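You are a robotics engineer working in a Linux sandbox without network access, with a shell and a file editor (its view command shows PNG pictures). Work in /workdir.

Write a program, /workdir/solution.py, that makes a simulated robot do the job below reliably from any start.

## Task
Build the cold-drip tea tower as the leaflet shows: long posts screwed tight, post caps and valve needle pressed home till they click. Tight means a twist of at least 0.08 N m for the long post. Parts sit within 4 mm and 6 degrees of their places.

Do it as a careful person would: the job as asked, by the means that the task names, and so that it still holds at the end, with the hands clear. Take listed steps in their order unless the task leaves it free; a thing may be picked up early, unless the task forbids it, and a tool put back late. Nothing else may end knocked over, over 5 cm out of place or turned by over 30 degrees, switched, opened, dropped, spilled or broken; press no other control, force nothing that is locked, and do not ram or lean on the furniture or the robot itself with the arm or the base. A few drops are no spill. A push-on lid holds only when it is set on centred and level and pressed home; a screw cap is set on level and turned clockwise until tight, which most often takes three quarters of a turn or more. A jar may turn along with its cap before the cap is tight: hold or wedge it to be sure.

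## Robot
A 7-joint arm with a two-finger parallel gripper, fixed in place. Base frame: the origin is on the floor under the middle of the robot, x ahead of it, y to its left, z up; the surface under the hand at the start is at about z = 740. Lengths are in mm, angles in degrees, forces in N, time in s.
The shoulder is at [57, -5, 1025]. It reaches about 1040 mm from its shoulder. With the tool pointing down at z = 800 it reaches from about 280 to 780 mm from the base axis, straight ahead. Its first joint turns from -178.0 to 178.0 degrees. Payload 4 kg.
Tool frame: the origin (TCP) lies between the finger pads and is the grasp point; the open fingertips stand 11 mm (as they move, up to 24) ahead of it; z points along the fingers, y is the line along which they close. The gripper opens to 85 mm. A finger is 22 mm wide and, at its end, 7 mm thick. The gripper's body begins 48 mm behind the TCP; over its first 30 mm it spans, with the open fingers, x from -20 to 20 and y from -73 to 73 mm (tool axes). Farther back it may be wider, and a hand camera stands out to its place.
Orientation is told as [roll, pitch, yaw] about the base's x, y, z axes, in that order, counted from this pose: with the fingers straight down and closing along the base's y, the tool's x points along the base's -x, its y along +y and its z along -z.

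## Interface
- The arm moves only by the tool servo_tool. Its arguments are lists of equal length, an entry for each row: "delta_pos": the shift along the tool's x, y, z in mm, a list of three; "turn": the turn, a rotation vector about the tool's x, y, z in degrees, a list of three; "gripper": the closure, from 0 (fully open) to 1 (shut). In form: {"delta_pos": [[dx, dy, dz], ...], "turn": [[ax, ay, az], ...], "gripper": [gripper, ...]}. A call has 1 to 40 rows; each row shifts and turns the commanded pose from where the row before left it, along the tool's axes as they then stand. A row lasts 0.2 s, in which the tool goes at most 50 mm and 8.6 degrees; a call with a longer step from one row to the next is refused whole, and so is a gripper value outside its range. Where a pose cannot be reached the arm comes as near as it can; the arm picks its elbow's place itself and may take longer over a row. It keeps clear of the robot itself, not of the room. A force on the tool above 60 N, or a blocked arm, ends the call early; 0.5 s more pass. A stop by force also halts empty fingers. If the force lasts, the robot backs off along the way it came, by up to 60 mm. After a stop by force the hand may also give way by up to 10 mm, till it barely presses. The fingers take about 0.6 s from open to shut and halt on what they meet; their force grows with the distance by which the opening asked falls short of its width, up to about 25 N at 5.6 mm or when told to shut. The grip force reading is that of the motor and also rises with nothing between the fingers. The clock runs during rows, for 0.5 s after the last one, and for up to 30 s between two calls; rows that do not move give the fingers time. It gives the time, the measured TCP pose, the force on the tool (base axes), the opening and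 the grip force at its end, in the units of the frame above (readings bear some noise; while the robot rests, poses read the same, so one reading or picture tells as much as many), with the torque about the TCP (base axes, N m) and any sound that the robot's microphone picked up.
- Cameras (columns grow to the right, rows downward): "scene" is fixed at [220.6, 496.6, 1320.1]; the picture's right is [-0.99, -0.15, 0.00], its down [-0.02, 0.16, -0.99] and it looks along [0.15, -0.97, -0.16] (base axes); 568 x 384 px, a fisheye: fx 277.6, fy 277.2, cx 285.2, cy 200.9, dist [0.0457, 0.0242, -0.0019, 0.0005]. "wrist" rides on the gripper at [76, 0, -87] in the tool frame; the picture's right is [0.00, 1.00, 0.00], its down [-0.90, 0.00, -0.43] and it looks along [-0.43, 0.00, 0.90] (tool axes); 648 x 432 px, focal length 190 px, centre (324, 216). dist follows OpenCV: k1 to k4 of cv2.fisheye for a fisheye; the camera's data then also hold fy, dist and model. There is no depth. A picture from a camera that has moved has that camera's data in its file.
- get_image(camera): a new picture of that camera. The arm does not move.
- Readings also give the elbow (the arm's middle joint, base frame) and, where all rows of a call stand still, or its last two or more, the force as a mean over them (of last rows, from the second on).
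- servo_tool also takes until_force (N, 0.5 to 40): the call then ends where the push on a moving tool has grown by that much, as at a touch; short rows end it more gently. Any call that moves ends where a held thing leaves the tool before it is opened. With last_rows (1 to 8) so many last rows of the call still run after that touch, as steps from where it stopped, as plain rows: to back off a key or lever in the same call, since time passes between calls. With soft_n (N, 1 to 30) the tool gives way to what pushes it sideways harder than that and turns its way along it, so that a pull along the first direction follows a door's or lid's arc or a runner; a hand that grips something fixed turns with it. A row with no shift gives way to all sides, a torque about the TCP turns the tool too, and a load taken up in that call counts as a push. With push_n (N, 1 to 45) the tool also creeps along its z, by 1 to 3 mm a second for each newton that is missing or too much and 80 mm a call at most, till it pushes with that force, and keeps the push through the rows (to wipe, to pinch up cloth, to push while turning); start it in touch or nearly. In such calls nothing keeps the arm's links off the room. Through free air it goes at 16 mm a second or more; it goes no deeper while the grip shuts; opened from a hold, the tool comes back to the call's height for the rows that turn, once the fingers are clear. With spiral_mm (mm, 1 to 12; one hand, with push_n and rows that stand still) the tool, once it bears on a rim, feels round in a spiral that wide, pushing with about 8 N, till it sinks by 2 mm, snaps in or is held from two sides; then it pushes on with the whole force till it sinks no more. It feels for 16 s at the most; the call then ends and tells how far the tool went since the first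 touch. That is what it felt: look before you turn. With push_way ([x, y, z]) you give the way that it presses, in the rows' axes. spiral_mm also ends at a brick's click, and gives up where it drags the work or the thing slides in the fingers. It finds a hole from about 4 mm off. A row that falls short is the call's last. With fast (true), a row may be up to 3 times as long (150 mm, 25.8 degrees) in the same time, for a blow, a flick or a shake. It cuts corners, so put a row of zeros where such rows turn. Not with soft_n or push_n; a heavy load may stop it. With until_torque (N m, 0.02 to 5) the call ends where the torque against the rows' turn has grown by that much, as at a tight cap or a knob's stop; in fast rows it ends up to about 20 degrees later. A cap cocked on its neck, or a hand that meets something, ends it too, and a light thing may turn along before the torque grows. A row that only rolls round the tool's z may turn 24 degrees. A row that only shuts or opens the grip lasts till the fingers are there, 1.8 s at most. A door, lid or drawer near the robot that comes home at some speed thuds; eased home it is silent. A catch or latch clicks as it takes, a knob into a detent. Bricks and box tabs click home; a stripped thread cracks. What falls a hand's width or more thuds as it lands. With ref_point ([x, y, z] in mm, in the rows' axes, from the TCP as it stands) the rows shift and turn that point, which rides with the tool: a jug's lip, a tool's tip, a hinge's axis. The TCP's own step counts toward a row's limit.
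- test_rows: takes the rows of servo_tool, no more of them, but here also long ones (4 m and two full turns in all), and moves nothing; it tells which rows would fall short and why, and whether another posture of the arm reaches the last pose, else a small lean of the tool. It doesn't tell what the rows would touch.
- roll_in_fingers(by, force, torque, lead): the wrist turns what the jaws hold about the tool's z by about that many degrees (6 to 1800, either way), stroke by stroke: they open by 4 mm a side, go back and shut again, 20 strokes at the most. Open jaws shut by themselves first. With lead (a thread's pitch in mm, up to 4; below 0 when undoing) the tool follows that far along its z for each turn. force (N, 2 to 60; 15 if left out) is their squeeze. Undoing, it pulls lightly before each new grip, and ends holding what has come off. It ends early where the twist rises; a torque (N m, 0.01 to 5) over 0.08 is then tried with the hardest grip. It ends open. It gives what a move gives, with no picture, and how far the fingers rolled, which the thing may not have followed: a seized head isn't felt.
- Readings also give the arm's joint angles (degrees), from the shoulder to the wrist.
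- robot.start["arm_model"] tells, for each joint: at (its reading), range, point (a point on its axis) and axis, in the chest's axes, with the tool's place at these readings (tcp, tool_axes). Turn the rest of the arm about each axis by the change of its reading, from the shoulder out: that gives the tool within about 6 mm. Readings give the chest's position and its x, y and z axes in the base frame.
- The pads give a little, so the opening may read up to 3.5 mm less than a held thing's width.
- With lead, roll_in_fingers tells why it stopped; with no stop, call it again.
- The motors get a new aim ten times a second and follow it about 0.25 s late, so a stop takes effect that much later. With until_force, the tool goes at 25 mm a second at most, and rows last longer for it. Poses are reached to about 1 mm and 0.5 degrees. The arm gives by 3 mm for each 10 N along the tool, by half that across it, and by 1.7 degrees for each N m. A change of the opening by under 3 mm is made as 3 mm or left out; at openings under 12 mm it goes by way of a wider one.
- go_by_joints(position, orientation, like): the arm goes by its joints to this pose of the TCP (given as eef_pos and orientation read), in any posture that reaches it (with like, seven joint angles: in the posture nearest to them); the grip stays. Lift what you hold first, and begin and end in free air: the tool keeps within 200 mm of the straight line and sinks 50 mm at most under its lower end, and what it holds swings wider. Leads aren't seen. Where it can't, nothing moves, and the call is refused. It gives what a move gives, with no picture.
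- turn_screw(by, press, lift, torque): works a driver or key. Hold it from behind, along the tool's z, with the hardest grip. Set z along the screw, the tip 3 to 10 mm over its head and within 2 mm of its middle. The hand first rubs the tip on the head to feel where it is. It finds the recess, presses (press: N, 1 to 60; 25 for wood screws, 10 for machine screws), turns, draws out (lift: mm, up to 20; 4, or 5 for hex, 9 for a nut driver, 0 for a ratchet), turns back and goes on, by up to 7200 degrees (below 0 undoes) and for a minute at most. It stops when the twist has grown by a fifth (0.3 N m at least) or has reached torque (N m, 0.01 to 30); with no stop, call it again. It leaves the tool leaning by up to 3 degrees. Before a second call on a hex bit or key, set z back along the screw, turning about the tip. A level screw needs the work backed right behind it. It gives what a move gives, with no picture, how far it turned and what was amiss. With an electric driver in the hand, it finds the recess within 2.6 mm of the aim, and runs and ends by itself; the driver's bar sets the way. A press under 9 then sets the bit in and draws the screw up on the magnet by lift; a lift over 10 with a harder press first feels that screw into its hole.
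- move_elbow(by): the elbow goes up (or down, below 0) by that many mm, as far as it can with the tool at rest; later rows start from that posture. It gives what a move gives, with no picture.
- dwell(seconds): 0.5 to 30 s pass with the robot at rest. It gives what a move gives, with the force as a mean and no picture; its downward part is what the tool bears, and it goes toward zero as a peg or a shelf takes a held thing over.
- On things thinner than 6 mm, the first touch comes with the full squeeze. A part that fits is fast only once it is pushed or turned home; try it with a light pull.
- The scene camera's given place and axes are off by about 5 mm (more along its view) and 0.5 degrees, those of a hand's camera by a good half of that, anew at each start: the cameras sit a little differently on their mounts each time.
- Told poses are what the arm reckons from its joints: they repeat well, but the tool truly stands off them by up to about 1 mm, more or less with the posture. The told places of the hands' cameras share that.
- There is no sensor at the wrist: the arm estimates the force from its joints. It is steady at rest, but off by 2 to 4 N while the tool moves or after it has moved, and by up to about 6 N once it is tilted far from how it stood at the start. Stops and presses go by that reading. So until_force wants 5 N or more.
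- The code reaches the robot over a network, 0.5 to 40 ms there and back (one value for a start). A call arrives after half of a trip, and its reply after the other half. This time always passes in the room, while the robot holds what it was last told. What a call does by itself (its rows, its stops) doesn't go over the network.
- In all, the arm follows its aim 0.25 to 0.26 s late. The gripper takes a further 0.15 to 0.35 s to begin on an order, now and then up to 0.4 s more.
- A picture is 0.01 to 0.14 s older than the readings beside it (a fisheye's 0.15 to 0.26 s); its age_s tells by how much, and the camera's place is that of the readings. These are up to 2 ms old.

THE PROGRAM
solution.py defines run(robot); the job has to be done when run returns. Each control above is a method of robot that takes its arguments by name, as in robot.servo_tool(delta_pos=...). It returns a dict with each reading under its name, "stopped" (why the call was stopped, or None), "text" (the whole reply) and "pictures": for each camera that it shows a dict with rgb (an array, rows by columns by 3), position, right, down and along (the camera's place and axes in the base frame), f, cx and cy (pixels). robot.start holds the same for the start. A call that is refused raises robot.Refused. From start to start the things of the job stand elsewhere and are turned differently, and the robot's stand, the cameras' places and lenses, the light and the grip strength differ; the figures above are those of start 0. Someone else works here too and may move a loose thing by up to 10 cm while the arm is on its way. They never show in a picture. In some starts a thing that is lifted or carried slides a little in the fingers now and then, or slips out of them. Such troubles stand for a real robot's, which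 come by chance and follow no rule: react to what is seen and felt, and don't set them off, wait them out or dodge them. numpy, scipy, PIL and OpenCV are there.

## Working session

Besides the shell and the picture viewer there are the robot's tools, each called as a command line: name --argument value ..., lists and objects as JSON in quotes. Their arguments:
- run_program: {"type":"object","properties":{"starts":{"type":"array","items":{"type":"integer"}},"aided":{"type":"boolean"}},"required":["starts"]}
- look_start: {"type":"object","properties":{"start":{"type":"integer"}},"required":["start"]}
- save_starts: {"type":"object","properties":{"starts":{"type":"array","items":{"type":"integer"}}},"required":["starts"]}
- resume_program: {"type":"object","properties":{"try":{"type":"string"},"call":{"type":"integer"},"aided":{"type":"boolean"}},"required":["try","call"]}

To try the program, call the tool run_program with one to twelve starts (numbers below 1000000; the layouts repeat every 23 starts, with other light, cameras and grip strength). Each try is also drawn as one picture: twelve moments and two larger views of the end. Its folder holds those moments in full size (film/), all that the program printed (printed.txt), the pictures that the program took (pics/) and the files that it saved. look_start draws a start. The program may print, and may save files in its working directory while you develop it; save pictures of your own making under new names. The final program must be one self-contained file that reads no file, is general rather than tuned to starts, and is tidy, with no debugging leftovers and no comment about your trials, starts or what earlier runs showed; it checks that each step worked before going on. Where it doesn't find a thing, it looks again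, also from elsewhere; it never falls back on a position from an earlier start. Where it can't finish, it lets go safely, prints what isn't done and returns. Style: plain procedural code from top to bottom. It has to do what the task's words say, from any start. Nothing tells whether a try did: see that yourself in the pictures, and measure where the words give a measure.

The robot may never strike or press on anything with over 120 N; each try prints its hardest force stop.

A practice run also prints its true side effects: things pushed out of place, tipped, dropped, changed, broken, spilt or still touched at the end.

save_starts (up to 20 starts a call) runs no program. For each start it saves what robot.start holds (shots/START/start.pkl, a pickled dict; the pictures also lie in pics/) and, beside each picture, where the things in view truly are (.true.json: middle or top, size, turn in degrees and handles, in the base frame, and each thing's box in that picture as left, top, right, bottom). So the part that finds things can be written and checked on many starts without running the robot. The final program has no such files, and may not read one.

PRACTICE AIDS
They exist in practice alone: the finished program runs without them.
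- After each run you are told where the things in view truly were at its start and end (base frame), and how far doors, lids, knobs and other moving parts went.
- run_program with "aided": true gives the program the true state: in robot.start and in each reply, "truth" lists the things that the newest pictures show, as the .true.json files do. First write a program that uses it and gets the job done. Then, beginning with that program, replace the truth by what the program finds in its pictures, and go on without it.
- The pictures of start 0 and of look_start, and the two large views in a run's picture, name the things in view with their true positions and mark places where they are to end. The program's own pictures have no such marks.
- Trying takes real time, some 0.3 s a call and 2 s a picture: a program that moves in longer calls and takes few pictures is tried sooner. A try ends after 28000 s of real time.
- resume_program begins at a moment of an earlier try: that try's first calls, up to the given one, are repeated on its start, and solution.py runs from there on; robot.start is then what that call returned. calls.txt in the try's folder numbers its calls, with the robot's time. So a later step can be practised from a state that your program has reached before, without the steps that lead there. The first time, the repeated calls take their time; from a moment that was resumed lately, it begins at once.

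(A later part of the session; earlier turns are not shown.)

```bash
cd /workdir; cat src/b_fit.py src/c_move.py
```

```text
# ---------------------------------------------------------------- outlines in pictures

def view_of(picture, tool, opening):
    """A picture with its gradients and its camera's pose."""
    axes = np.stack([picture['right'], picture['down'], picture['along']], 1)
    told = pose_of(picture['position'], Rotation.from_matrix(axes).as_matrix())
    image = cv2.GaussianBlur(picture['rgb'].astype(np.float32), (0, 0), 0.6)
    linear = cv2.GaussianBlur(picture['rgb'].astype(np.float32) ** 2 / 255, (0, 0), 0.6)
    light = cv2.GaussianBlur(linear, (0, 0), 8.0) + 15
    slope = [cv2.Scharr(linear, cv2.CV_32F, *axis) / 32 / light for axis in ((1, 0), (0, 1))]
    slope = [2.2 * s - 1.2 * s.mean(2, keepdims=True) for s in slope]  # hue tells more than shading does
    noise = max(float(np.median(np.linalg.norm(slope[0][:230], axis=2))), 0.014)
    view = SimpleNamespace(told=told, told_f=picture['f'], centre=np.array([picture['cx'], picture['cy']]) - 0.5,
                           image=image, slope=[s / noise for s in slope], tool=tool, opening=opening, masks={})
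    correct_camera(view)
    return view


def correct_camera(view):
    view.camera = view.told @ pose_of(state.mount[:3], turn_by(state.mount[3:6]))
    view.f = view.told_f * (1 + state.mount[6] / 100)


def in_camera(view, points):
    return (points - view.camera[:3, 3]) @ view.camera[:3, :3]


def project(view, points):
    local = in_camera(view, points)
    return view.centre + view.f * local[..., :2] / np.maximum(local[..., 2:], 1.0)


def sample(image, pixels, how=cv2.INTER_LINEAR):
    grid = pixels.reshape(-1, pixels.shape[-2], 2).astype(np.float32)
    return cv2.remap(image, grid, None, how).reshape(pixels.shape[:-1] + image.shape[2:])


def behind_shape(points, eye, shape, pose, margin):
    """Which points a shape, grown by the margin, hides from the eye."""
    inverse = np.linalg.inv(pose)
    start = carried(inverse, points)
    way = carried(inverse, eye) - start + 1e-9
    hidden = np.zeros(len(points), bool)
    for piece in shape:
        if not piece.r0:
            continue
        ends = (np.array([[piece.z0 - margin], [piece.z1 + margin]]) - start[:, 2]) / way[:, 2]
        first, last = np.clip(np.sort(ends, 0), 0, 1)
        side = start[:, :2] - piece.at
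        nearest = np.clip(-(side * way[:, :2]).sum(1) / (way[:, :2] ** 2).sum(1), first, last)
        along = np.stack([nearest, first, last])
        radii = np.linalg.norm(side + along[..., None] * way[:, :2], axis=2)
        outside = np.interp(start[:, 2] + along * way[:, 2], [piece.z0, piece.z1], [piece.r0, piece.r1])
        hidden |= (last > first) & (radii < outside + margin).any(0) & (radii.max(0) > piece.bore - margin)
    return hidden


def gripper_boxes(opening):
    """Fingers, links and body as boxes (lowest corner, highest corner) in the tool's frame."""
    half, tip = opening / 2, finger_reach(opening)
    right = [((-11.5, half, tip - 38), (11.5, half + 8, tip + 0.5)),
             ((-9, half + 7, tip - 40), (9, half + 15, tip - 6)),
             ((-19, max(half - 6, 5), tip - 56), (19, half + 32, tip - 37)),
             ((-20, max(half / 2 - 4, 5), -60), (20, min(half + 50, 73), tip - 54)),
             ((-20, 20, -95), (20, 66 + half / 6, -48))]
    left = [((lo[0], -hi[1], lo[2]), (hi[0], -lo[1], hi[2])) for lo, hi in right]
    return np.array(right + left + [((-20, -40, -100), (20, 40, -47)), ((-38, -38, -145), (38, 38, -99))], float)


def behind_gripper(view, points):
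    inverse = np.linalg.inv(view.tool)
    start = carried(inverse, points)[:, None, None]
    way = carried(inverse, view.camera[:3, 3]) - start + 1e-9
    ends = (gripper_boxes(view.opening) - start) / way
    return (np.maximum(ends.min(2).max(2), 0) < np.minimum(ends.max(2).min(2), 1)).any(1)


def in_sight(view, points, covers=(), border=4):
    """Which points lie in the picture, hidden neither by the gripper nor by the covering (name, pose) pairs."""
    pixels = project(view, points)
    size = np.array(view.image.shape[1::-1])
    seen = (pixels > border).all(1) & (pixels < size - border).all(1) & (in_camera(view, points)[:, 2] > 20)
    seen &= ~behind_gripper(view, points)
    for name, pose in covers:
        seen &= ~behind_shape(points, view.camera[:3, 3], SHAPES[name], pose, 0.7)
    return seen


def outline(view, name, pose, covers=(), spacing=2.0):
    """The visible points of a part's rims and flanks, the outline's normals in the picture, and the points whose
    motion they show. For a slim piece these lie on its axis, since its width tells nothing sure of its distance."""
    shape = SHAPES[name]
    eye = carried(np.linalg.inv(pose), view.camera[:3, 3])
    gap = spacing * np.linalg.norm(eye - [0, 0, shape[-1].z1 / 2]) / view.f
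    middles, spokes, ways, rims = [], [], [], set()
    for piece in shape:
        for z, radius in ((piece.z0, piece.r0 or piece.bore), (piece.z1, piece.r1), (piece.z1, piece.bore)):
            if radius:
                rims.add((*piece.at, z, radius))
        if piece.r0 and piece.z1 - piece.z0 > 5:
            z = np.arange(piece.z0 + gap / 2, piece.z1, gap * (3 if piece.z1 - piece.z0 > 5 * piece.r0 else 1))
            flare = (piece.r1 - piece.r0) / (piece.z1 - piece.z0)
            side = eye[:2] - piece.at
            cosine = (piece.r0 + flare * (eye[2] - piece.z0)) / np.linalg.norm(side)
            if abs(cosine) < 0.98:
                for angle in np.arctan2(side[1], side[0]) + np.array([-1, 1]) * np.arccos(cosine):
                    out = np.array([np.cos(angle), np.sin(angle), 0])
                    middles.append(np.c_[np.tile(piece.at, (len(z), 1)), z])
                    spokes.append((piece.r0 + flare * (z[:, None] - piece.z0)) * out)
                    ways.append(np.tile(flare * out + UP, (len(z), 1)))
    for x, y, z, radius in sorted(rims):
        angle = np.linspace(0, 2 * np.pi, int(np.clip(2 * np.pi * radius / gap, 16, 160)), endpoint=False)
        middles.append(np.tile([x, y, z], (len(angle), 1)))
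        spokes.append(radius * np.c_[np.cos(angle), np.sin(angle), 0 * angle])
        ways.append(np.cross(UP, spokes[-1]))
    middles, spokes, ways = map(np.concatenate, (middles, spokes, ways))
    points = carried(pose, middles + spokes)
    movers = carried(pose, middles + spokes * (np.linalg.norm(spokes, axis=1, keepdims=True) > 10))
    seen = in_sight(view, points, covers)
    on_bore = np.isclose(np.linalg.norm(spokes, axis=1), shape[-1].bore)
    if name not in GLASSES:
        seen &= ~behind_shape(points, view.camera[:3, 3], shape, pose, -0.15) | on_bore & (name == 'funnel' and eye[2] > 40)
    if name in RACKED and pose[2, 2] > 0.9 and pose[2, 3] < RACK_FLOOR + 8:
        seen &= points[:, 2] > RACK_TOP
    if name in ('cap', 'lid', 'spreader'):  # rounded rims show only in the silhouette
        seen &= on_bore | ~behind_shape(2 * points - view.camera[:3, 3], view.camera[:3, 3], shape, pose, -0.3)
    along = unit(project(view, points + 0.1 * unit(ways) @ pose[:3, :3].T) - project(view, points))[seen]
    return points[seen], np.stack([along[:, 1], -along[:, 0]], 1), movers[seen]


def edge_strength(view, pixels, normals, how=cv2.INTER_LINEAR):
    """The change of colour across the normals, in units of the picture's noise."""
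    across = sum(sample(view.slope[k], pixels, how) * normals[..., k:k + 1] for k in (0, 1))
    return np.sqrt((across ** 2).sum(-1))


def nearest_edges(view, points, normals, window):
    """How far each outline point lies from the picture's edge along its normal, and that edge's weight."""
    offsets = np.arange(-window - 0.5, window + 0.51, 0.5)
    pixels = project(view, points)[:, None] + offsets[:, None] * normals[:, None]
    strength = edge_strength(view, pixels, normals[:, None], cv2.INTER_CUBIC)
    before, here, after = strength[:, :-2], strength[:, 1:-1], strength[:, 2:]
    merit = ((here >= before) & (here > after)) * np.sqrt(here) * np.exp(-0.5 * (offsets[1:-1] / window) ** 2)
    pick = np.arange(len(points)), merit.argmax(1)
    before, here, after = before[pick], here[pick], after[pick]
    distance = offsets[1:-1][pick[1]] + 0.25 * (after - before) / np.maximum(2 * here - before - after, 1e-6)
    weight = (merit[pick] > 0) * np.clip((here - 1.5) / 4.0, 0, 1)
    return np.where(weight > 0, distance, 0.0), weight


def pixel_rates(view, points, normals, frame):
    """Pixels along the normals for each mm of shift and each degree of turn in the frame."""
    local = in_camera(view, points)
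    rate = np.c_[normals, -(normals * local[:, :2]).sum(1) / local[:, 2]] * (view.f / local[:, 2:])
    rate = rate @ view.camera[:3, :3].T
    turning = np.radians(np.cross(points - frame[:3, 3], rate))
    return np.c_[rate @ frame[:3, :3], turning @ frame[:3, :3]]


def match_weights(distance, weight, window):
    """Weights that shut out edges far from the outline; neighbouring points count as partly one."""
    return 2.0 * weight / (1 + (distance / (0.3 * window + 0.05)) ** 2)


def fit_together(views, parts, spread, frame, covers=(), windows=(3, 2, 1.5, 1, 1), first=np.zeros(6)):
    """Moves the outlines of (name, pose) pairs as one body onto the pictures' edges, beginning at a first step.

    spread says how far the body may be off in the six ways of the frame (0: not at all).
    Gives the step in these six ways and the share of the outlines that lies on an edge.
    """
    stiffness = 1 / np.maximum(spread, 1e-3) ** 2
    gone, drawn_at, share = first, np.inf, 0.0
    for window in windows:
        if abs(gone - drawn_at).max() > 0.7:
            drawn_at, undo = gone, np.linalg.inv(nudged(np.eye(4), gone, frame))
            lines = [(view, *outline(view, name, nudged(pose, gone, frame), [cover for cover in covers if cover[1] is not pose]))
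                     for view in views for name, pose in parts]
            lines = [line for line in lines if len(line[1])]
        if sum(len(line[1]) for line in lines) < 12:
            return gone, 0.0
        since = nudged(undo, gone, frame)
        rate = np.concatenate([pixel_rates(view, carried(since, movers), normals, frame) for view, _, normals, movers in lines])
        distance, weight = np.hstack([nearest_edges(view, carried(since, points), normals, window) for view, points, normals, _ in lines])
        step = np.zeros(6)
        for _ in range(4):
            weighted = rate.T * match_weights(distance - rate @ step, weight, window)
            step = np.linalg.solve(weighted @ rate + np.diag(stiffness), weighted @ distance - stiffness * gone)
        gone = gone + step
        share = float(np.mean(np.minimum(2 * weight, 1) * (abs(distance - rate @ step) < 0.7)))
    return gone, share


def step_between(pose, other, frame):
    move = np.linalg.inv(frame) @ other @ np.linalg.inv(pose) @ frame
    return np.r_[move[:3, 3], turn_of(move[:3, :3])]


def fit(views, name, pose, spread, frame=None, covers=(), windows=(3, 2, 1.5, 1, 1), first=None):
    """Fits one part that is expected at the pose, beginning there or at a first pose. Gives its pose and share."""
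    frame = pose_of(pose[:3, 3]) if frame is None else frame
    first = step_between(pose, pose if first is None else first, frame)
    step, share = fit_together(views, [(name, pose)], np.array(spread, float), frame, covers, windows, first)
    return nudged(pose, step, frame), share


def outline_scores(views, name, pose, moves, covers=()):
    """How well the part's outline lies on edges after each of the moves (poses applied in the base frame)."""
    total, count = np.zeros(len(moves)), 0
    for view in views:
        points, normals, _ = outline(view, name, pose, covers, spacing=3.0)
        if len(points):
            moved = points @ moves[:, :3, :3].transpose(0, 2, 1) + moves[:, None, :3, 3]
            strength = edge_strength(view, project(view, moved), normals[None])
            total += (strength ** 2 / (strength ** 2 + 16)).sum(1)
            count += len(points)
    return total / max(count, 30)


def grid_steps(ranges):
    """All steps that combine the given values; ranges maps one of the six ways to its values."""
    steps = np.zeros((int(np.prod([len(values) for values in ranges.values()])), 6))
    for way, values in zip(ranges, np.meshgrid(*ranges.values())):
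        steps[:, way] = values.ravel()
    return steps


def moves_in(frame, steps):
    moves = np.tile(np.eye(4), (len(steps), 1, 1))
    moves[:, :3, :3], moves[:, :3, 3] = turn_by(steps[:, 3:]), steps[:, :3]
    return frame @ moves @ np.linalg.inv(frame)


def span(reach, step):
    return np.arange(-round(reach / step), round(reach / step) + 1) * step


def search(views, name, pose, ranges, frame=None, covers=()):
    """The pose on a grid round the given one whose outline lies best on edges, with its score."""
    moves = moves_in(pose_of(pose[:3, 3]) if frame is None else frame, grid_steps(ranges))
    scores = outline_scores(views, name, pose, moves, covers)
    return moves[scores.argmax()] @ pose, float(scores.max())


def calibrate(views, parts, sideways):
    """Finds the camera's true mount and focal length from standing parts; its sideways shift, which may be
    as large as given, shows only in views from several sides."""
    names, poses = [name for name, _ in parts], [pose for _, pose in parts]
    spread = np.r_[sideways, 3, 3, 0.4, 0.4, 0.4, 0.7, np.full(3 * len(parts), 30)]
    for window in (6, 5, 4, 4, 3, 3, 2, 1.5, 1, 1):
        rates, distances, weights = [], [], []
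        for view in views:
            for k, name in enumerate(names):
                points, normals, _ = outline(view, name, poses[k])
                if len(points):
                    rate = np.zeros((len(points), len(spread)))
                    rate[:, :6] = -pixel_rates(view, points, normals, view.camera)
                    rate[:, 6] = ((project(view, points) - view.centre) * normals).sum(1) / 100
                    rate[:, 7 + 3 * k:10 + 3 * k] = pixel_rates(view, points, normals, pose_of(poses[k][:3, 3]))[:, [0, 1, 5]]
                    distance, weight = nearest_edges(view, points, normals, window)
                    rates.append(rate)
                    distances.append(distance)
                    weights.append(weight)
        rate, distance, weight = map(np.concatenate, (rates, distances, weights))
        gone = np.r_[state.mount, np.zeros(3 * len(parts))]
        step = np.zeros(len(spread))
        for _ in range(4):
            weighted = rate.T * match_weights(distance - rate @ step, weight, window)
            step = np.linalg.solve(weighted @ rate + np.diag(spread ** -2), weighted @ distance - gone / spread ** 2)
        state.mount = state.mount + step[:7]
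        for k, (x, y, yaw) in enumerate(step[7:].reshape(-1, 3)):
            poses[k] = nudged(poses[k], np.array([x, y, 0, 0, 0, yaw]), pose_of(poses[k][:3, 3]))
        for view in views:
            correct_camera(view)
    return poses, float(np.median(abs(distance - rate @ step)[weight > 0.5]))
< truncated lines 275-297 >
... turn_by([0, 0, bearing(point) + turn]) @ DOWN @ turn_by([0, tilt, 0])


def arm_terms(tool):
    """A tool pose as bearing, radius, height, turn of the wrist and lean; these blend into smooth paths."""
    point = tool[:3, 3]
    rotation = turn_by([0, 0, -bearing(point)]) @ tool[:3, :3] @ DOWN
    lean = unit(np.cross(UP, rotation[:, 2])) * np.degrees(np.arccos(np.clip(rotation[2, 2], -1, 1)))
    turn = yaw_of(turn_by(-lean) @ rotation)
    return np.r_[bearing(point), np.linalg.norm((point - SHOULDER)[:2]), point[2], turn, lean[:2]]


def tools_from(terms):
    terms = np.atleast_2d(terms)
    about = turn_by(terms[:, :1] * UP)
    tools = np.tile(np.eye(4), (len(terms), 1, 1))
    tools[:, :3, :3] = about @ turn_by(np.c_[terms[:, 4:], 0 * terms[:, 0]]) @ turn_by(terms[:, 3:4] * UP) @ DOWN
    tools[:, :3, 3] = about[:, :, 0] * terms[:, 1:2] + [SHOULDER[0], 0, 0] + terms[:, 2:3] * UP
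    return tools


def arm_for(tools):
    """For each tool pose, with the elbow up: elbow, wrist, joint angles, and how much reach is to spare.

    Reach counts as used up also where the wrist gets nearly straight, since the arm then loses its sideways aim.
    """
    wrist = tools[:, :3, 3] - HAND * tools[:, :3, 2]
    x, y, z = (wrist - SHOULDER).T
    far = np.linalg.norm(wrist - SHOULDER, axis=1)
    upper = np.arctan2(np.hypot(x, y), z) - np.arccos(np.clip((UPPER_ARM ** 2 - FOREARM ** 2 + far ** 2) / (2 * far * UPPER_ARM), -1, 1))
    bend = np.arccos(np.clip((far ** 2 - UPPER_ARM ** 2 - FOREARM ** 2) / (2 * UPPER_ARM * FOREARM), -1, 1))
    forearm = Rotation.from_euler('ZY', np.c_[np.arctan2(y, x), upper + bend]).as_matrix()
    hand = forearm.transpose(0, 2, 1) @ tools[:, :3, :3]
    joints = np.degrees(np.c_[np.arctan2(y, x), upper, 0 * x, bend, -np.arctan2(hand[:, 1, 2], hand[:, 0, 2]),
                              np.arccos(np.clip(hand[:, 2, 2], -1, 1)), np.arctan2(hand[:, 2, 1], hand[:, 2, 0])])
    straight = np.minimum(joints[:, 5] - 15, np.hypot(joints[:, 1], joints[:, 5]) - 30)
    spare = np.min([far - 255, 724 - far, 3 * (112 - joints[:, 5]), 3 * straight, 120 - abs(joints[:, 4]), 4 * (joints[:, 1] + 2)], axis=0)
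    return SimpleNamespace(elbow=wrist - FOREARM * forearm[:, :, 2], wrist=wrist, joints=joints, spare=spare)


def box_points(low, high, gap):
    grid = np.stack(np.meshgrid(*[np.linspace(a, b, int((b - a) / gap) + 2) for a, b in zip(low, high)]), -1).reshape(-1, 3)
    return grid[(np.isclose(grid, low) | np.isclose(grid, high)).any(1)]


@cache
def shape_points(name, gap=8.0):
    points = []
    for piece in SHAPES[name]:
        for z in np.linspace(piece.z0, piece.z1, int((piece.z1 - piece.z0) / gap) + 2 if piece.r0 else 0):
            radius = np.interp(z, [piece.z0, piece.z1], [piece.r0, piece.r1])
            angle = np.linspace(0, 2 * np.pi, int(2 * np.pi * radius / gap) + 6, endpoint=False)
            points.append(np.c_[piece.at + radius * np.c_[np.cos(angle), np.sin(angle)], z + 0 * angle])
    return np.concatenate(points)


@cache
def hand_points(opening, gap=9.0):
    """Points all over the hand and its camera, in the tool's frame."""
    boxes = list(gripper_boxes(opening)) + [((57, -17, -120), (102, 17, -79)), ((30, -9, -128), (70, 9, -97)),
                                            ((-61, -19, -122), (-28, 19, -79)), ((30, -47, -172), (85, 47, -140))]
    return np.concatenate([box_points(low, high, gap if high[2] > -85 else 1.6 * gap) for low, high in boxes])


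def distance_to_shape(shape, points):
    x, y, z = np.moveaxis(points, -1, 0)
    nearest = np.full(z.shape, np.inf)
    for piece in shape:
        if piece.r0:
            radius = np.hypot(x - piece.at[0], y - piece.at[1])
            side = radius - np.interp(z, [piece.z0, piece.z1], [piece.r0, piece.r1])
            side = np.maximum(side, piece.bore - radius) if piece.bore else side
            height = np.maximum(piece.z0 - z, z - piece.z1)
            nearest = np.minimum(nearest, np.hypot(np.maximum(side, 0), np.maximum(height, 0)) + np.minimum(np.maximum(side, height), 0))
    return nearest


def distance_to(thing, points):
    local = (points - thing.pose[:3, 3]) @ thing.pose[:3, :3]
    if thing.name not in SHAPES:
        beyond = abs(local) - thing.half_size
        return np.linalg.norm(np.maximum(beyond, 0), axis=-1) + np.minimum(beyond.max(-1), 0)
    return distance_to_shape(SHAPES[thing.name], local)


def bounds_of(thing):
    points = carried(thing.pose, shape_points(thing.name) if thing.name in SHAPES else CORNERS * thing.half_size)
    return points.min(0), points.max(0)


def room(tools, points, obstacles, enough=30.0):
    """The free room round the arm, and round the points that ride on the tool, at each of the tool's poses."""
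    arm = arm_for(tools)
    ends = np.stack([np.tile(SHOULDER, (len(tools), 1)), arm.elbow, arm.wrist, tools[:, :3, 3] - 170 * tools[:, :3, 2]], 1)
    along = np.linspace(0, 1, 12)[:, None]
    clouds = [((1 - along) * ends[:, k, None] + along * ends[:, k + 1, None], thickness) for k, thickness in enumerate((65, 60, 47))]
    clouds.append((points @ tools[:, :3, :3].transpose(0, 2, 1) + tools[:, None, :3, 3], 0))
    bounds = np.array([bounds_of(thing) for thing in obstacles]).reshape(-1, 2, 3)
    free = np.full(len(tools), enough)
    for cloud, thickness in clouds:
        axes = np.ascontiguousarray(cloud.reshape(-1, 3).T)
        lows, highs = bounds[:, 0] - enough - thickness, bounds[:, 1] + enough + thickness
        for k in np.flatnonzero(((lows < axes.max(1)) & (highs > axes.min(1))).all(1)):
            near = np.flatnonzero(((axes > lows[k, :, None]) & (axes < highs[k, :, None])).all(0))
            np.minimum.at(free, near // cloud.shape[1], distance_to(obstacles[k], axes[:, near].T) - thickness)
    return free


def missing():
    counts = {name: count - sum(thing.name == name for thing in state.things) for name, count in KIT.items()}
    return {name: count for name, count in counts.items() if count > 0}


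def safe_height():
    """The height over which the hand clears all loose parts, also a missing one that stands on something."""
    return TABLE + max([112] + [height_of(name) + 35 for name in missing()])


def obstacles_but(*spared):
    return [thing for thing in state.things + state.fixtures
            if thing is not state.held and not any(thing is other for other in spared)]


def blend(first, last, step=25.0):
    """Tool poses on the way between two sets of arm terms, about a step apart."""
    change = abs(last - first)
    length = max(np.linalg.norm([np.radians(change[0]) * max(first[1], last[1]), *change[1:3]]),
                 5.6 * (abs(last[0] + last[3] - first[0] - first[3]) + np.linalg.norm(change[4:])))
    return tools_from(np.linspace(first, last, int(length / step) + 2)[1:])


def raised(terms, height):
    """The terms at another height, drawn in or pushed out as far as the reach asks."""
    options = np.tile(terms, (61, 1))
    options[:, 1] += np.r_[0, np.outer(np.arange(5, 155, 5), [-1, 1]).ravel()]
    options[:, 2] = height
    return options[np.argmax(arm_for(tools_from(options)).spare > 0)]


def riding_points():
    """Points all over the hand and its load, in the tool's frame."""
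    points = hand_points(state.opening, 14.0)
    return np.r_[points, carried(state.in_hand, shape_points(state.held.name, 12.0))] if state.held else points


def plan_route(start, goal):
    """Up, across and down, no higher than it takes to keep the hand and its load well clear."""
    points, obstacles = riding_points(), obstacles_but() + state.maybe_there
    ends = room(tools_from([start, goal]), points, obstacles)

    def clear(first, last, wanted):
        tools = blend(first, last)
        return arm_for(tools).spare.min() > -8 and room(tools, points, obstacles).min() >= wanted

    def high(terms):
        return carried(tools_from(terms)[0], points)[:, 2].min() > safe_height() - 4

    def straight_up(terms, wanted):
        stops = [terms]
        for height in np.arange(terms[2] + 30, 1280, 30):
            higher = raised(terms, height)
            if not clear(stops[-1], higher, wanted):
                break
            stops.append(higher)
        return stops

    def aslant(terms, wanted):
        random = np.random.default_rng(0)
        options = terms + random.uniform([-16, -150, 30, 0, 0, 0], [16, 150, 280, 0, 0, 0], (80, 6))
        options[:, 4:] *= random.uniform(0, 1, (80, 1))
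        return list(itertools.islice((option for option in options if high(option) and clear(terms, option, wanted)), 6))

    for wanted, straight in ((25, True), (12, True), (12, False), (4, True), (4, False)):
        stops = []
        for terms, free in zip((start, goal), ends):
            least = min(wanted, free - 1.5)
            above = straight_up(terms, least)[int(free < wanted):] + ([] if straight else aslant(terms, least))
            stops.append(list(filter(high, above)))
        pairs = [(a, b) for a in stops[0] for b in stops[1] if abs(a[2] - b[2]) <= 15 or a is stops[0][0] or b is stops[1][0] or not straight]
        for first, last in sorted(pairs, key=lambda pair: pair[0][2] + pair[1][2])[:150]:
            if clear(first, last, wanted):
                return [start, first, last, goal]
    raise Trouble('there is no clear way for the arm')


# ---------------------------------------------------------------- moving

def take(reply):
    state.reply = reply
    rotation = Rotation.from_euler('xyz', reply['orientation'], degrees=True).as_matrix() @ UNTURNED
    state.tool = pose_of(reply['eef_pos'], rotation)
    state.opening = reply['gripper_width']
    state.clicks += any('heard' in line and 'snap' in line for line in reply['text'].splitlines())
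    heard(reply)  # dev
    return reply


def held_pose():
    return state.tool @ state.in_hand


def let_go_of():
    part = state.held
    part.pose, state.held = held_pose(), None
    return part


def forget(thing):
    """Marks a thing as missing; the search for it will begin where it was last."""
    state.things = [other for other in state.things if other is not thing]
    state.last_seen = thing.pose


def check_hold(width):
    """Checks that the fingers still hold the part at the width that they had; a post may have slid down to its pin."""
    part = state.held
    if 'left the tool' in (state.reply['stopped'] or '') or state.opening < 3:
        forget(let_go_of())
        raise Trouble(f'the {part.name} slipped out of the fingers')
    if state.opening < width - 4:
        tips = carried(np.linalg.inv(state.in_hand), finger_reach(width) * UP)[2]
        slides = [piece.z0 + 2 - tips for piece in SHAPES[part.name] if piece.z0 > tips and 2 * piece.r0 < state.opening + 3]
        state.in_hand = state.in_hand @ pose_of(-min(slides, default=0) * UP)
        note('NOTE slid to', state.opening)


def follow(tools, settle=0, **guard):
    """Takes the tool through the poses, one row each. Tells whether it got to the end without a stop."""
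    tools = np.array([state.tool, *tools] + [tools[-1]] * settle)
    steps = np.linalg.inv(tools[:-1]) @ tools[1:]
    for first in range(0, len(steps), 40):
        rows, width = steps[first:first + 40], state.opening
        reply = take(state.robot.servo_tool(delta_pos=rows[:, :3, 3].tolist(), turn=turn_of(rows[:, :3, :3]).tolist(),
                                            gripper=[state.closure] * len(rows), **guard))
        if state.held:
            check_hold(width)
        if reply['stopped']:
            return False
    return True


def line_to(goal, step):
    shift, turn = goal[:3, 3] - state.tool[:3, 3], turn_of(goal[:3, :3] @ state.tool[:3, :3].T)
    count = int(max(np.linalg.norm(shift) / step, np.linalg.norm(turn) / min(8, step))) + 1
    return [pose_of(state.tool[:3, 3] + part * shift, turn_by(part * turn) @ state.tool[:3, :3])
            for part in np.linspace(0, 1, count + 1)[1:]]


def go_through(tools):
    """Moves through free air. A leaning tool makes the elbow swing aside, so it is then put up again now and then."""
    rows = 7 if min(lean_of(tool) for tool in tools) < 150 else len(tools)
    for first in range(0, len(tools), rows):
        if not follow(tools[first:first + rows], settle=1):
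            raise Trouble('the arm was stopped: ' + state.reply['stopped'])
        sunk = min(arm_for(state.tool[None]).elbow[0, 2] - 40, 1300) - state.reply['elbow'][2]
        if sunk > 50:
            take(state.robot.move_elbow(by=sunk))
            note('  elbow', sunk, arm_for(state.tool[None]).elbow[0] - state.reply['elbow'], state.reply['joint angles'])
    if np.linalg.norm((state.tool - tools[-1])[:3, 3]) > 20:
        raise Trouble('the arm fell short of its goal')


def move(goal, step=20.0):
    go_through(line_to(goal, step))


def move_by(shift, step=20.0):
    move(shifted(state.tool, shift), step)


def feel_to(goal, force=6.0, step=1.5):
    """Moves slowly toward the goal till the tool meets something. Tells whether it did."""
    return not follow(line_to(goal, step), until_force=force)


def travel(goal, opening=None):
    """Goes to the goal by a clear way, and there opens the fingers if asked."""
    start = arm_terms(state.tool)
    last_joint = state.reply['joint angles'][6]
    start[3] = last_joint + wrapped(start[3] - last_joint)
    stops = plan_route(start, arm_terms(goal))
    tools = [tool for first, last in zip(stops, stops[1:]) if first is not last
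             for tool in blend(first, last, 30.0 if state.held else 44.0)]
    go_through(tools)
    if opening:
        set_opening(opening)


def set_opening(opening):
    state.closure = float(np.clip(1 - opening / 85, 0, 1))
    follow([state.tool])


def look():
    """A picture from the wrist; the camera's place also tells the tool's more finely than the readings do."""
    view = view_of(state.robot.get_image(camera='wrist')['pictures']['wrist'], None, state.opening)
    view.tool = state.tool = view.told @ np.linalg.inv(MOUNT)
    return view


def box(name, pose, half_size):
    return SimpleNamespace(name=name, pose=pose, half_size=np.array(half_size, float))


def begin(robot):
    state.robot, state.mount, state.closure = robot, np.zeros(7), 0.0
    state.things, state.held, state.clicks, state.done = [], None, 0, 0
    state.first_views, state.maybe_there = [], []
    state.fixtures = [box('table', pose_of([600, 0, TABLE - 50]), [2000, 2000, 50])]
    take(robot.start)


def straighten_arm():
    """Brings the arm into the posture that all plans assume: elbow up and last joint in the middle of its range."""
    move_by([0, 0, max(1050 - state.tool[2, 3], 0)])
    take(state.robot.move_elbow(by=300))
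    goal = tools_from(raised(arm_terms(state.tool) * [1, 1, 1, 0, 0, 0], 1050))
    orientation = Rotation.from_matrix(goal[0, :3, :3] @ UNTURNED).as_euler('xyz', degrees=True)
    take(state.robot.go_by_joints(position=goal[0, :3, 3].tolist(), orientation=orientation.tolist(), like=arm_for(goal).joints[0].tolist()))
```

```bash
cd /workdir; sed -n 1,24p src/c_move.py; cat src/f_plan.py src/e_look.py
```

```text
# ---------------------------------------------------------------- room for the arm

SHOULDER = np.array([60.0, 0.0, 1024.8])
UPPER_ARM, FOREARM, HAND = 420.8, 314.3, 309.5
DOWN = np.diag([1.0, -1.0, -1.0])
UNTURNED = np.diag([-1.0, 1.0, -1.0])
CORNERS = np.array([(x, y, z) for x in (-1, 1) for y in (-1, 1) for z in (-1, 1)])
MOUNT = pose_of([76.35, 0, -86.0], np.array([[0, 1, 0], [-0.9026, 0, -0.4305], [-0.4305, 0, 0.9026]]).T)


class Trouble(Exception):
    """A step did not go as planned."""


def bearing(point):
    return np.degrees(np.arctan2(point[1], point[0] - SHOULDER[0]))


def facing(point, turn=0.0, tilt=0.0):
    """The tool's axes over a point: turn 0 has the camera on the far side, tilt leans the fingers toward it."""
    return turn_by([0, 0, bearing(point) + turn]) @ DOWN @ turn_by([0, tilt, 0])


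def arm_terms(tool):


# ---------------------------------------------------------------- choosing a grip

# How high over its foot the fingertips take a part, and how wide it is there.
GRIPS = {'long post': (99.5, 16), 'short post': (36, 16), 'needle': (95, 8), 'cap': (3, 19), 'carafe': (64, 48),
         'leaf glass': (56.5, 59.4), 'water glass': (62, 59.4), 'funnel': (3, 54), 'spreader': (8.8, 57),
         'lid': (7.5, 60), 'filter': (59.5, 8), 'ice grid': (52, 15), 'ring': (2.5, 54)}
RING_WALL = 50.7
MOST_LEAN = 73.0


def hold_of(name, tilt, lowest=None, bite=np.inf):
    """The part's pose in the tool's frame when the fingers take it at a tilt to its axis.

    The fingertips come down to the lowest height over its foot and go past its axis by no more than the bite.
    """
    slant = min(abs(tilt), 180 - abs(tilt))
    sine, cosine = np.sin(np.radians(slant)), np.cos(np.radians(slant))
    past = min(min(0.25 * slant, 7) * cosine + 5 * (slant >= 70), bite - 11 * cosine)
    tips = [np.sign(tilt) * past, 0, (GRIPS[name][0] if lowest is None else lowest) + 11 * sine]
    return np.linalg.inv(pose_of(tips, DOWN @ turn_by([0, tilt, 0])) @ pose_of(-finger_reach(GRIPS[name][1]) * UP))


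@cache
def holds_of(name, fallen):
    """The ways to hold a part, each with its tilt and with a cost that tells how poor a grip it is.

    A ring is taken by its wall between two holes. A fallen part may be taken anywhere along its width.
    """
    if name == 'ring':
        return [(hold_of(name, tilt) @ standing(0, 0, 0, side) @ standing(0, RING_WALL, 0, aside), 0, 0.5 * abs(tilt) + 0.1 * abs(aside))
                for tilt in (0, 12, -12) for aside in (0, 30, -30) for side in (0, 180)]
    if not fallen:
        return [(hold_of(name, side * tilt), tilt, 0) for tilt in (0, 10, 20, 32, 45, 56) for side in (1, -1)[:1 + (tilt > 0)]]
    width, reach = GRIPS[name][1], finger_reach(GRIPS[name][1])
    band = np.concatenate([np.arange(piece.z0, piece.z1, 0.5) for piece in SHAPES[name] if abs(piece.r0 + piece.r1 - width) < 0.8])
    holds = []
    for tilt in (0, 15, 30, 45, 56, 66, 78, 90, 104, 114, 124, 135, 150, 165, 180):
        top = height_of(name) - 2 - 22 * np.sin(np.radians(tilt))
        for lowest in (GRIPS[name][0], *np.arange(top, band[0] - 10, -max(6, len(band) / 10))):
            for bite, side in itertools.product({np.inf, width / 2 - 1.5 if width < 20 else np.inf}, (1, -1)):
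                hold = hold_of(name, side * tilt, lowest, bite)
                x, _, z = carried(hold, np.outer(band, UP)).T
                touched = band[(abs(x) < 11) & (z < reach) & (z > reach - 38)]
                if len(touched) >= 9 and (tilt <= 90 or lowest != GRIPS[name][0]):
                    lever = abs(touched.mean() - shape_points(name)[:, 2].mean())
                    holds.append((hold, tilt, max(0, 10 - len(touched) / 2) + 0.08 * lever))
    return holds


def rough_holds(pose):
    """A cap is about as high as wide, so it can be shifted in any grip round its middle."""
    middle = middle_of('cap', pose)
    tools = [pose_of(middle, facing(middle, turn, tilt)) @ pose_of([aside, 0, 7 - 0.15 * abs(tilt) - finger_reach(19)])
             for turn in range(-135, 136, 15) for tilt, aside in ((0, 0), (0, 4), (0, -4), (15, 0), (-15, 0), (30, 0), (-30, 0))]
    holds = [np.linalg.inv(tool) @ pose for tool in tools]
    return [(hold, 180 - lean_of(hold), 6) for hold in holds]


def best_stance(name, pose, hold, opening, rise, things, ample=20.0, margin=0.5):
    """The turn about the part's axis at which the hand has most room and reach, all the way up by the rise.

    Gives a merit, which is about 20 with ample room and minus infinity where no turn will do, and the turn.
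    """
    spins = np.arange(0, 360, 120 if name == 'ring' else 5)
    tools = np.array([pose @ standing(0, 0, 0, spin) @ np.linalg.inv(hold) for spin in spins])
    turns = abs(arm_for(tools).joints[:, 6])
    leans = np.array([180 - lean_of(tool) for tool in tools])
    merit = np.where((turns <= 150 - 0.2 * leans) & (leans < MOST_LEAN) & (abs(tools[:, 2, 1]) < 0.3), 20.0, -np.inf)
    points, closed = hand_points(opening), hand_points(GRIPS[name][1])
    itself = SimpleNamespace(name=name, pose=pose)
    bearers = [thing for thing in things if distance_to(thing, carried(pose, shape_points(name))).min() < 1.5]
    others = [thing for thing in things if not any(thing is bearer for bearer in bearers)]
    for lift in np.linspace(0, rise, 5):
        left = np.flatnonzero(merit > -np.inf)
        if not len(left):
            return -np.inf, 0
        lifted = pose_of([0, 0, lift]) @ tools[left]
        spare, free = arm_for(lifted).spare, room(lifted, points, others, ample)
        fits = (spare > 0) & (free > margin + 2) & (room(lifted, points, bearers + [itself], 1.0) > margin)
        if lift == 0:
            fits &= room(lifted, closed, bearers, 1.0) > margin
        merit[left] = np.where(fits, np.minimum(merit[left], np.minimum(20 * free / ample, 11 + 0.4 * spare)), -np.inf)
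    merit -= 0.025 * turns + 60 * abs(tools[:, 2, 1])
    return merit.max(), spins[merit.argmax()]


def top_of(name, pose):
    return carried(pose, shape_points(name))[:, 2].max()


def rise_over(name, pose, hold):
    """How far the hand must go up from its grip for the fingertips to stand well over the part and its neighbours."""
    tips = carried(pose, np.linalg.inv(hold)[:3, 3])[2] - 26
    return max(top_of(name, pose) + 15, safe_height()) - tips


def plan_take(name, pose, hold, things):
    best = SimpleNamespace(merit=-np.inf)
    for play, cost, enough in ((18, 0, 99), (9, 4, 12), (4.5, 9, -99)):
        if best.merit < enough:
            opening, rise = min(85, GRIPS[name][1] + play), rise_over(name, pose, hold)
            merit, spin = best_stance(name, pose, hold, opening, rise, things)
            if merit - cost > best.merit:
                best = SimpleNamespace(merit=merit - cost, hold=hold, spin=spin, opening=opening, rise=rise)
    return best


def plan_leave(name, pose, hold, over, things, margin=0.5):
    return best_stance(name, pose, hold, GRIPS[name][1] + 8, max(over, rise_over(name, pose, hold)), things, 8.0, margin)


def plan_carry(name, pose, seat, over, things, takes=None):
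    """The best grip that suits both the part's place and its seat, or None; takes keeps what is known of the place."""
    best, takes = SimpleNamespace(merit=-np.inf), {} if takes is None else takes
    holds = holds_of(name, lean_of(pose) > 15) + (rough_holds(pose) if name == 'cap' and abs(lean_of(seat) - lean_of(pose)) < 12 < lean_of(pose) else [])
    leans = [max(abs(tilt - lean_of(pose)), abs(tilt - lean_of(seat))) for _, tilt, _ in holds]
    for cost, k in sorted((0.45 * lean + holds[k][2], k) for k, lean in enumerate(leans) if lean < MOST_LEAN):
        if best.merit > 16 - cost:
            break
        if k not in takes:
            takes[k] = plan_take(name, pose, holds[k][0], things)
        if takes[k].merit - cost > best.merit:
            free = min(takes[k].merit, plan_leave(name, seat, holds[k][0], over, things)[0])
            if free - cost > best.merit:
                best = SimpleNamespace(**{**vars(takes[k]), 'room': free, 'merit': free - cost})
    return best if best.merit > -np.inf else None


# ---------------------------------------------------------------- looking round

def look_over(point, turn=0.0, tilt=0.0, low=False):
    """A picture with the tool at the point, or as near to it as the arm has room; None where it has none."""
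    wish = arm_terms(pose_of(point, facing(point, turn, tilt)))
    changes = np.array([(side, out, up, 0, 0, lean) for side in (0, 8, -8, 16) for out in (0, -50, 50, -100, 100, -180)
                        for up in (0, 50, 100, 160, 230) for lean in (0, -15, -30)])
    changes = changes[np.argsort(np.linalg.norm(changes * [9, 1, 0.7, 0, 0, 3], axis=1))]
    tools, points = tools_from(wish + changes), np.r_[riding_points(), hand_points(85, 14.0)]
    for tool in tools[arm_for(tools).spare > 0]:
        if room(tool[None], points, obstacles_but() + state.maybe_there)[0] >= 26 and (low or carried(tool, points)[:, 2].min() > safe_height() - 2):
            travel(tool, 85 if not state.held and state.opening < 80 else None)
            return look()
    return None


def taken(views):
    views = [view for view in views if view]
    if not views:
        raise Trouble('there is no room to look from')
    return views


def look_down(x, y, tilt=0.0, z=960.0):
    return look_over([x, y, z], -bearing([x, y]), tilt)


def sweep():
    """Pictures of the whole table, in three rows."""
    right = state.area[2] + 185
    rows = ((390, 0, np.linspace(right, 280, 4)), (490, 14, np.linspace(500, right + 40, 5)), (650, 22, np.linspace(right + 20, 260, 4)))
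    return taken(look_down(x, y, tilt) for x, tilt, ys in rows for y in ys)


def mark_edges(views):
    """Takes the table's far and right edges for walls, since the room's walls may stand right behind them."""
    near, far, right = table_edges(views)
    state.area = (near, far, right, 700)
    state.fixtures[1:] = [box('wall', pose_of([600, right - 505, 1000]), [2000, 500, 1000]),
                          box('wall', pose_of([far + 505, 0, 1000]), [500, 2000, 1000])]


def area_round(point, reach):
    near, far, right, left = state.area
    return max(near, point[0] - reach), min(far, point[0] + reach), max(right, point[1] - reach), min(left, point[1] + reach)


def look_round(point, out=45.0, over=120.0, low=False):
    """Pictures of a place from four sides; the hand may go down among the parts only if it is told to stay low."""
    height = max(point[2] + over, 0 if low else safe_height() + 18)
    turns = np.array([-135, -45, 45, 135]) * (1 if arm_terms(state.tool)[3] < 0 else -1)
    return taken(look_over([*(point + out * facing(point, turn)[:, 0])[:2], height], turn, low=low) for turn in turns)


def find_missing(views, area, hints=()):
    """Looks for the parts that have no known place; whatever might be one gets a closer look from all sides."""
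    guesses = find_parts(views, {name: count + 2 for name, count in missing().items()}, area, state.things, 0.13, hints)
    for guess in guesses:
        if guess.name in missing():
            middle = middle_of(guess.name, guess.pose)
            views = look_round(middle)
            record(guess, views)  # dev
            state.things += find_parts(views, missing(), area_round(middle, 110), state.things, 0.42, [guess.pose])


def find_everywhere():
    """Goes over the table, and once more from other places, till no part is missing."""
    near, far, right, _ = state.area
    if missing():
        find_missing(sweep(), state.area)
    for x in (near + 150, near + 400):
        for y in np.linspace(right + 150, 450, 4):
            if missing():
                find_missing(look_round(np.array([x, y, TABLE]), 70, 200), area_round([x, y], 230))
    if missing():
        raise Trouble('not found: ' + ', '.join(missing()))


def survey():
    """Finds the table's edges, the camera's true mount, all parts and whatever else is in the way."""
    views = taken([look_down(390, -200, 14), look_down(560, -200, 22)])
    state.table_hue = table_hue(views[0])
    mark_edges(views)
    views += sweep()
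    mark_edges(views)
    wooden = find_parts(views, {'base': 1, 'ring': 2}, state.area, least=0.15)
    if not wooden:
        raise Trouble('not found: base, ring')
    calibrate(views, [(part.name, part.pose) for part in wooden], 0.01)
    state.things = find_parts(views, {'base': 1, 'ring': 2}, state.area)
    state.fixtures += find_leaflets(views, *state.area[:3])
    state.things += find_parts(views, missing(), state.area, state.things)
    state.fixtures += find_other_things(views, state.area)
    if 'base' in missing():
        find_everywhere()
    base = state.base = next(thing for thing in state.things if thing.name == 'base')
    close = look_round(base.pose[:3, 3], 0)
    note('mount', state.mount)
    (base.pose,), miss = calibrate(close + nearest_views(views, base.pose[:3, 3], 4), [('base', base.pose)], 3.0)
    note('mount', state.mount, miss, 'area', state.area, 'base', P6(base.pose))
    base.built = True
    for view in views:
        correct_camera(view)
    for thing in state.things:
        if not thing.built:
            thing.pose, _ = settle(nearest_views(views, middle_of(thing.name, thing.pose), 4), thing.name, thing.pose, 6)
    note('parts', [(thing.name, round(float(thing.likeness), 2)) for thing in state.things if thing.likeness < 0.6], missing())
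    if missing():
        find_missing(views, state.area)
        find_everywhere()
    state.first_views = [without_parts(view, state.things) for view in views]


def covers_near(point, reach=260.0):
    """The parts round a point that one cannot see through."""
    covers = [(thing.name, thing.pose) for thing in state.things if thing is not state.held
              and thing.name not in GLASSES and np.linalg.norm((thing.pose[:3, 3] - point)[:2]) < reach]
    return covers + ([(state.held.name, state.tool @ state.in_hand)] if state.held else [])


def covers_of(thing):
    return [cover for cover in covers_near(thing.pose[:3, 3], 200) if cover[1] is not thing.pose]


def tell_ends_apart(needle):
    """A lying needle shows only from close by which end is its pointed tip."""
    views = look_round(middle_of('needle', needle.pose), -40, 45, low=True)
    pose, _ = fit(views, 'needle', needle.pose, [2, 2, 1, 1, 1, 1], pose_of(middle_of('needle', needle.pose)))
    note('  ends', AX(pose), ends_match(views, 'needle', pose) - ends_match(views, 'needle', flipped('needle', pose)))
    record(SimpleNamespace(name='needle', pose=pose, likeness=-1), views)  # dev
    if ends_match(views, 'needle', flipped('needle', pose)) > ends_match(views, 'needle', pose):
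        needle.pose = flipped('needle', needle.pose)


def find_again(name, seat):
    """Looks for the parts that are no longer where they were: first round that place, then everywhere.

    The part that is due may have dropped into its seat, so the hand keeps clear of that.
    """
    state.maybe_there = [SimpleNamespace(name=name, pose=seat)] * (name in missing())
    count = len(state.things)
    below = np.array([*state.last_seen[:2, 3], TABLE])
    find_missing(look_round(below, 70, 200), area_round(below, 260), [state.last_seen, seat])
    find_everywhere()
    state.maybe_there = []
    for part in state.things[count:]:
        if part.name == 'needle' and lean_of(part.pose) > 15:
            tell_ends_apart(part)
    note('found again', [(thing.name, middle_of(thing.name, thing.pose).round(), round(lean_of(thing.pose)), round(heading_of(thing.pose)), round(float(thing.likeness), 2)) for thing in state.things[count:]])


def gone_from(view, point):
    """The loose parts round a point that the picture should show and does not."""
    gone = []
    for thing in state.things:
        if not thing.built and thing is not state.held and np.linalg.norm((thing.pose[:3, 3] - point)[:2]) < 200:
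            covers = covers_of(thing)
            if in_sight(view, carried(thing.pose, body_points(thing.name)), covers, 15).mean() > 0.8:
                alike = settle([view], thing.name, thing.pose, 3, covers)[1]
                if alike < 0.45: note('  faint', thing.name, alike)  # dev
                if alike < 0.25:
                    gone.append(thing)
    return gone
```

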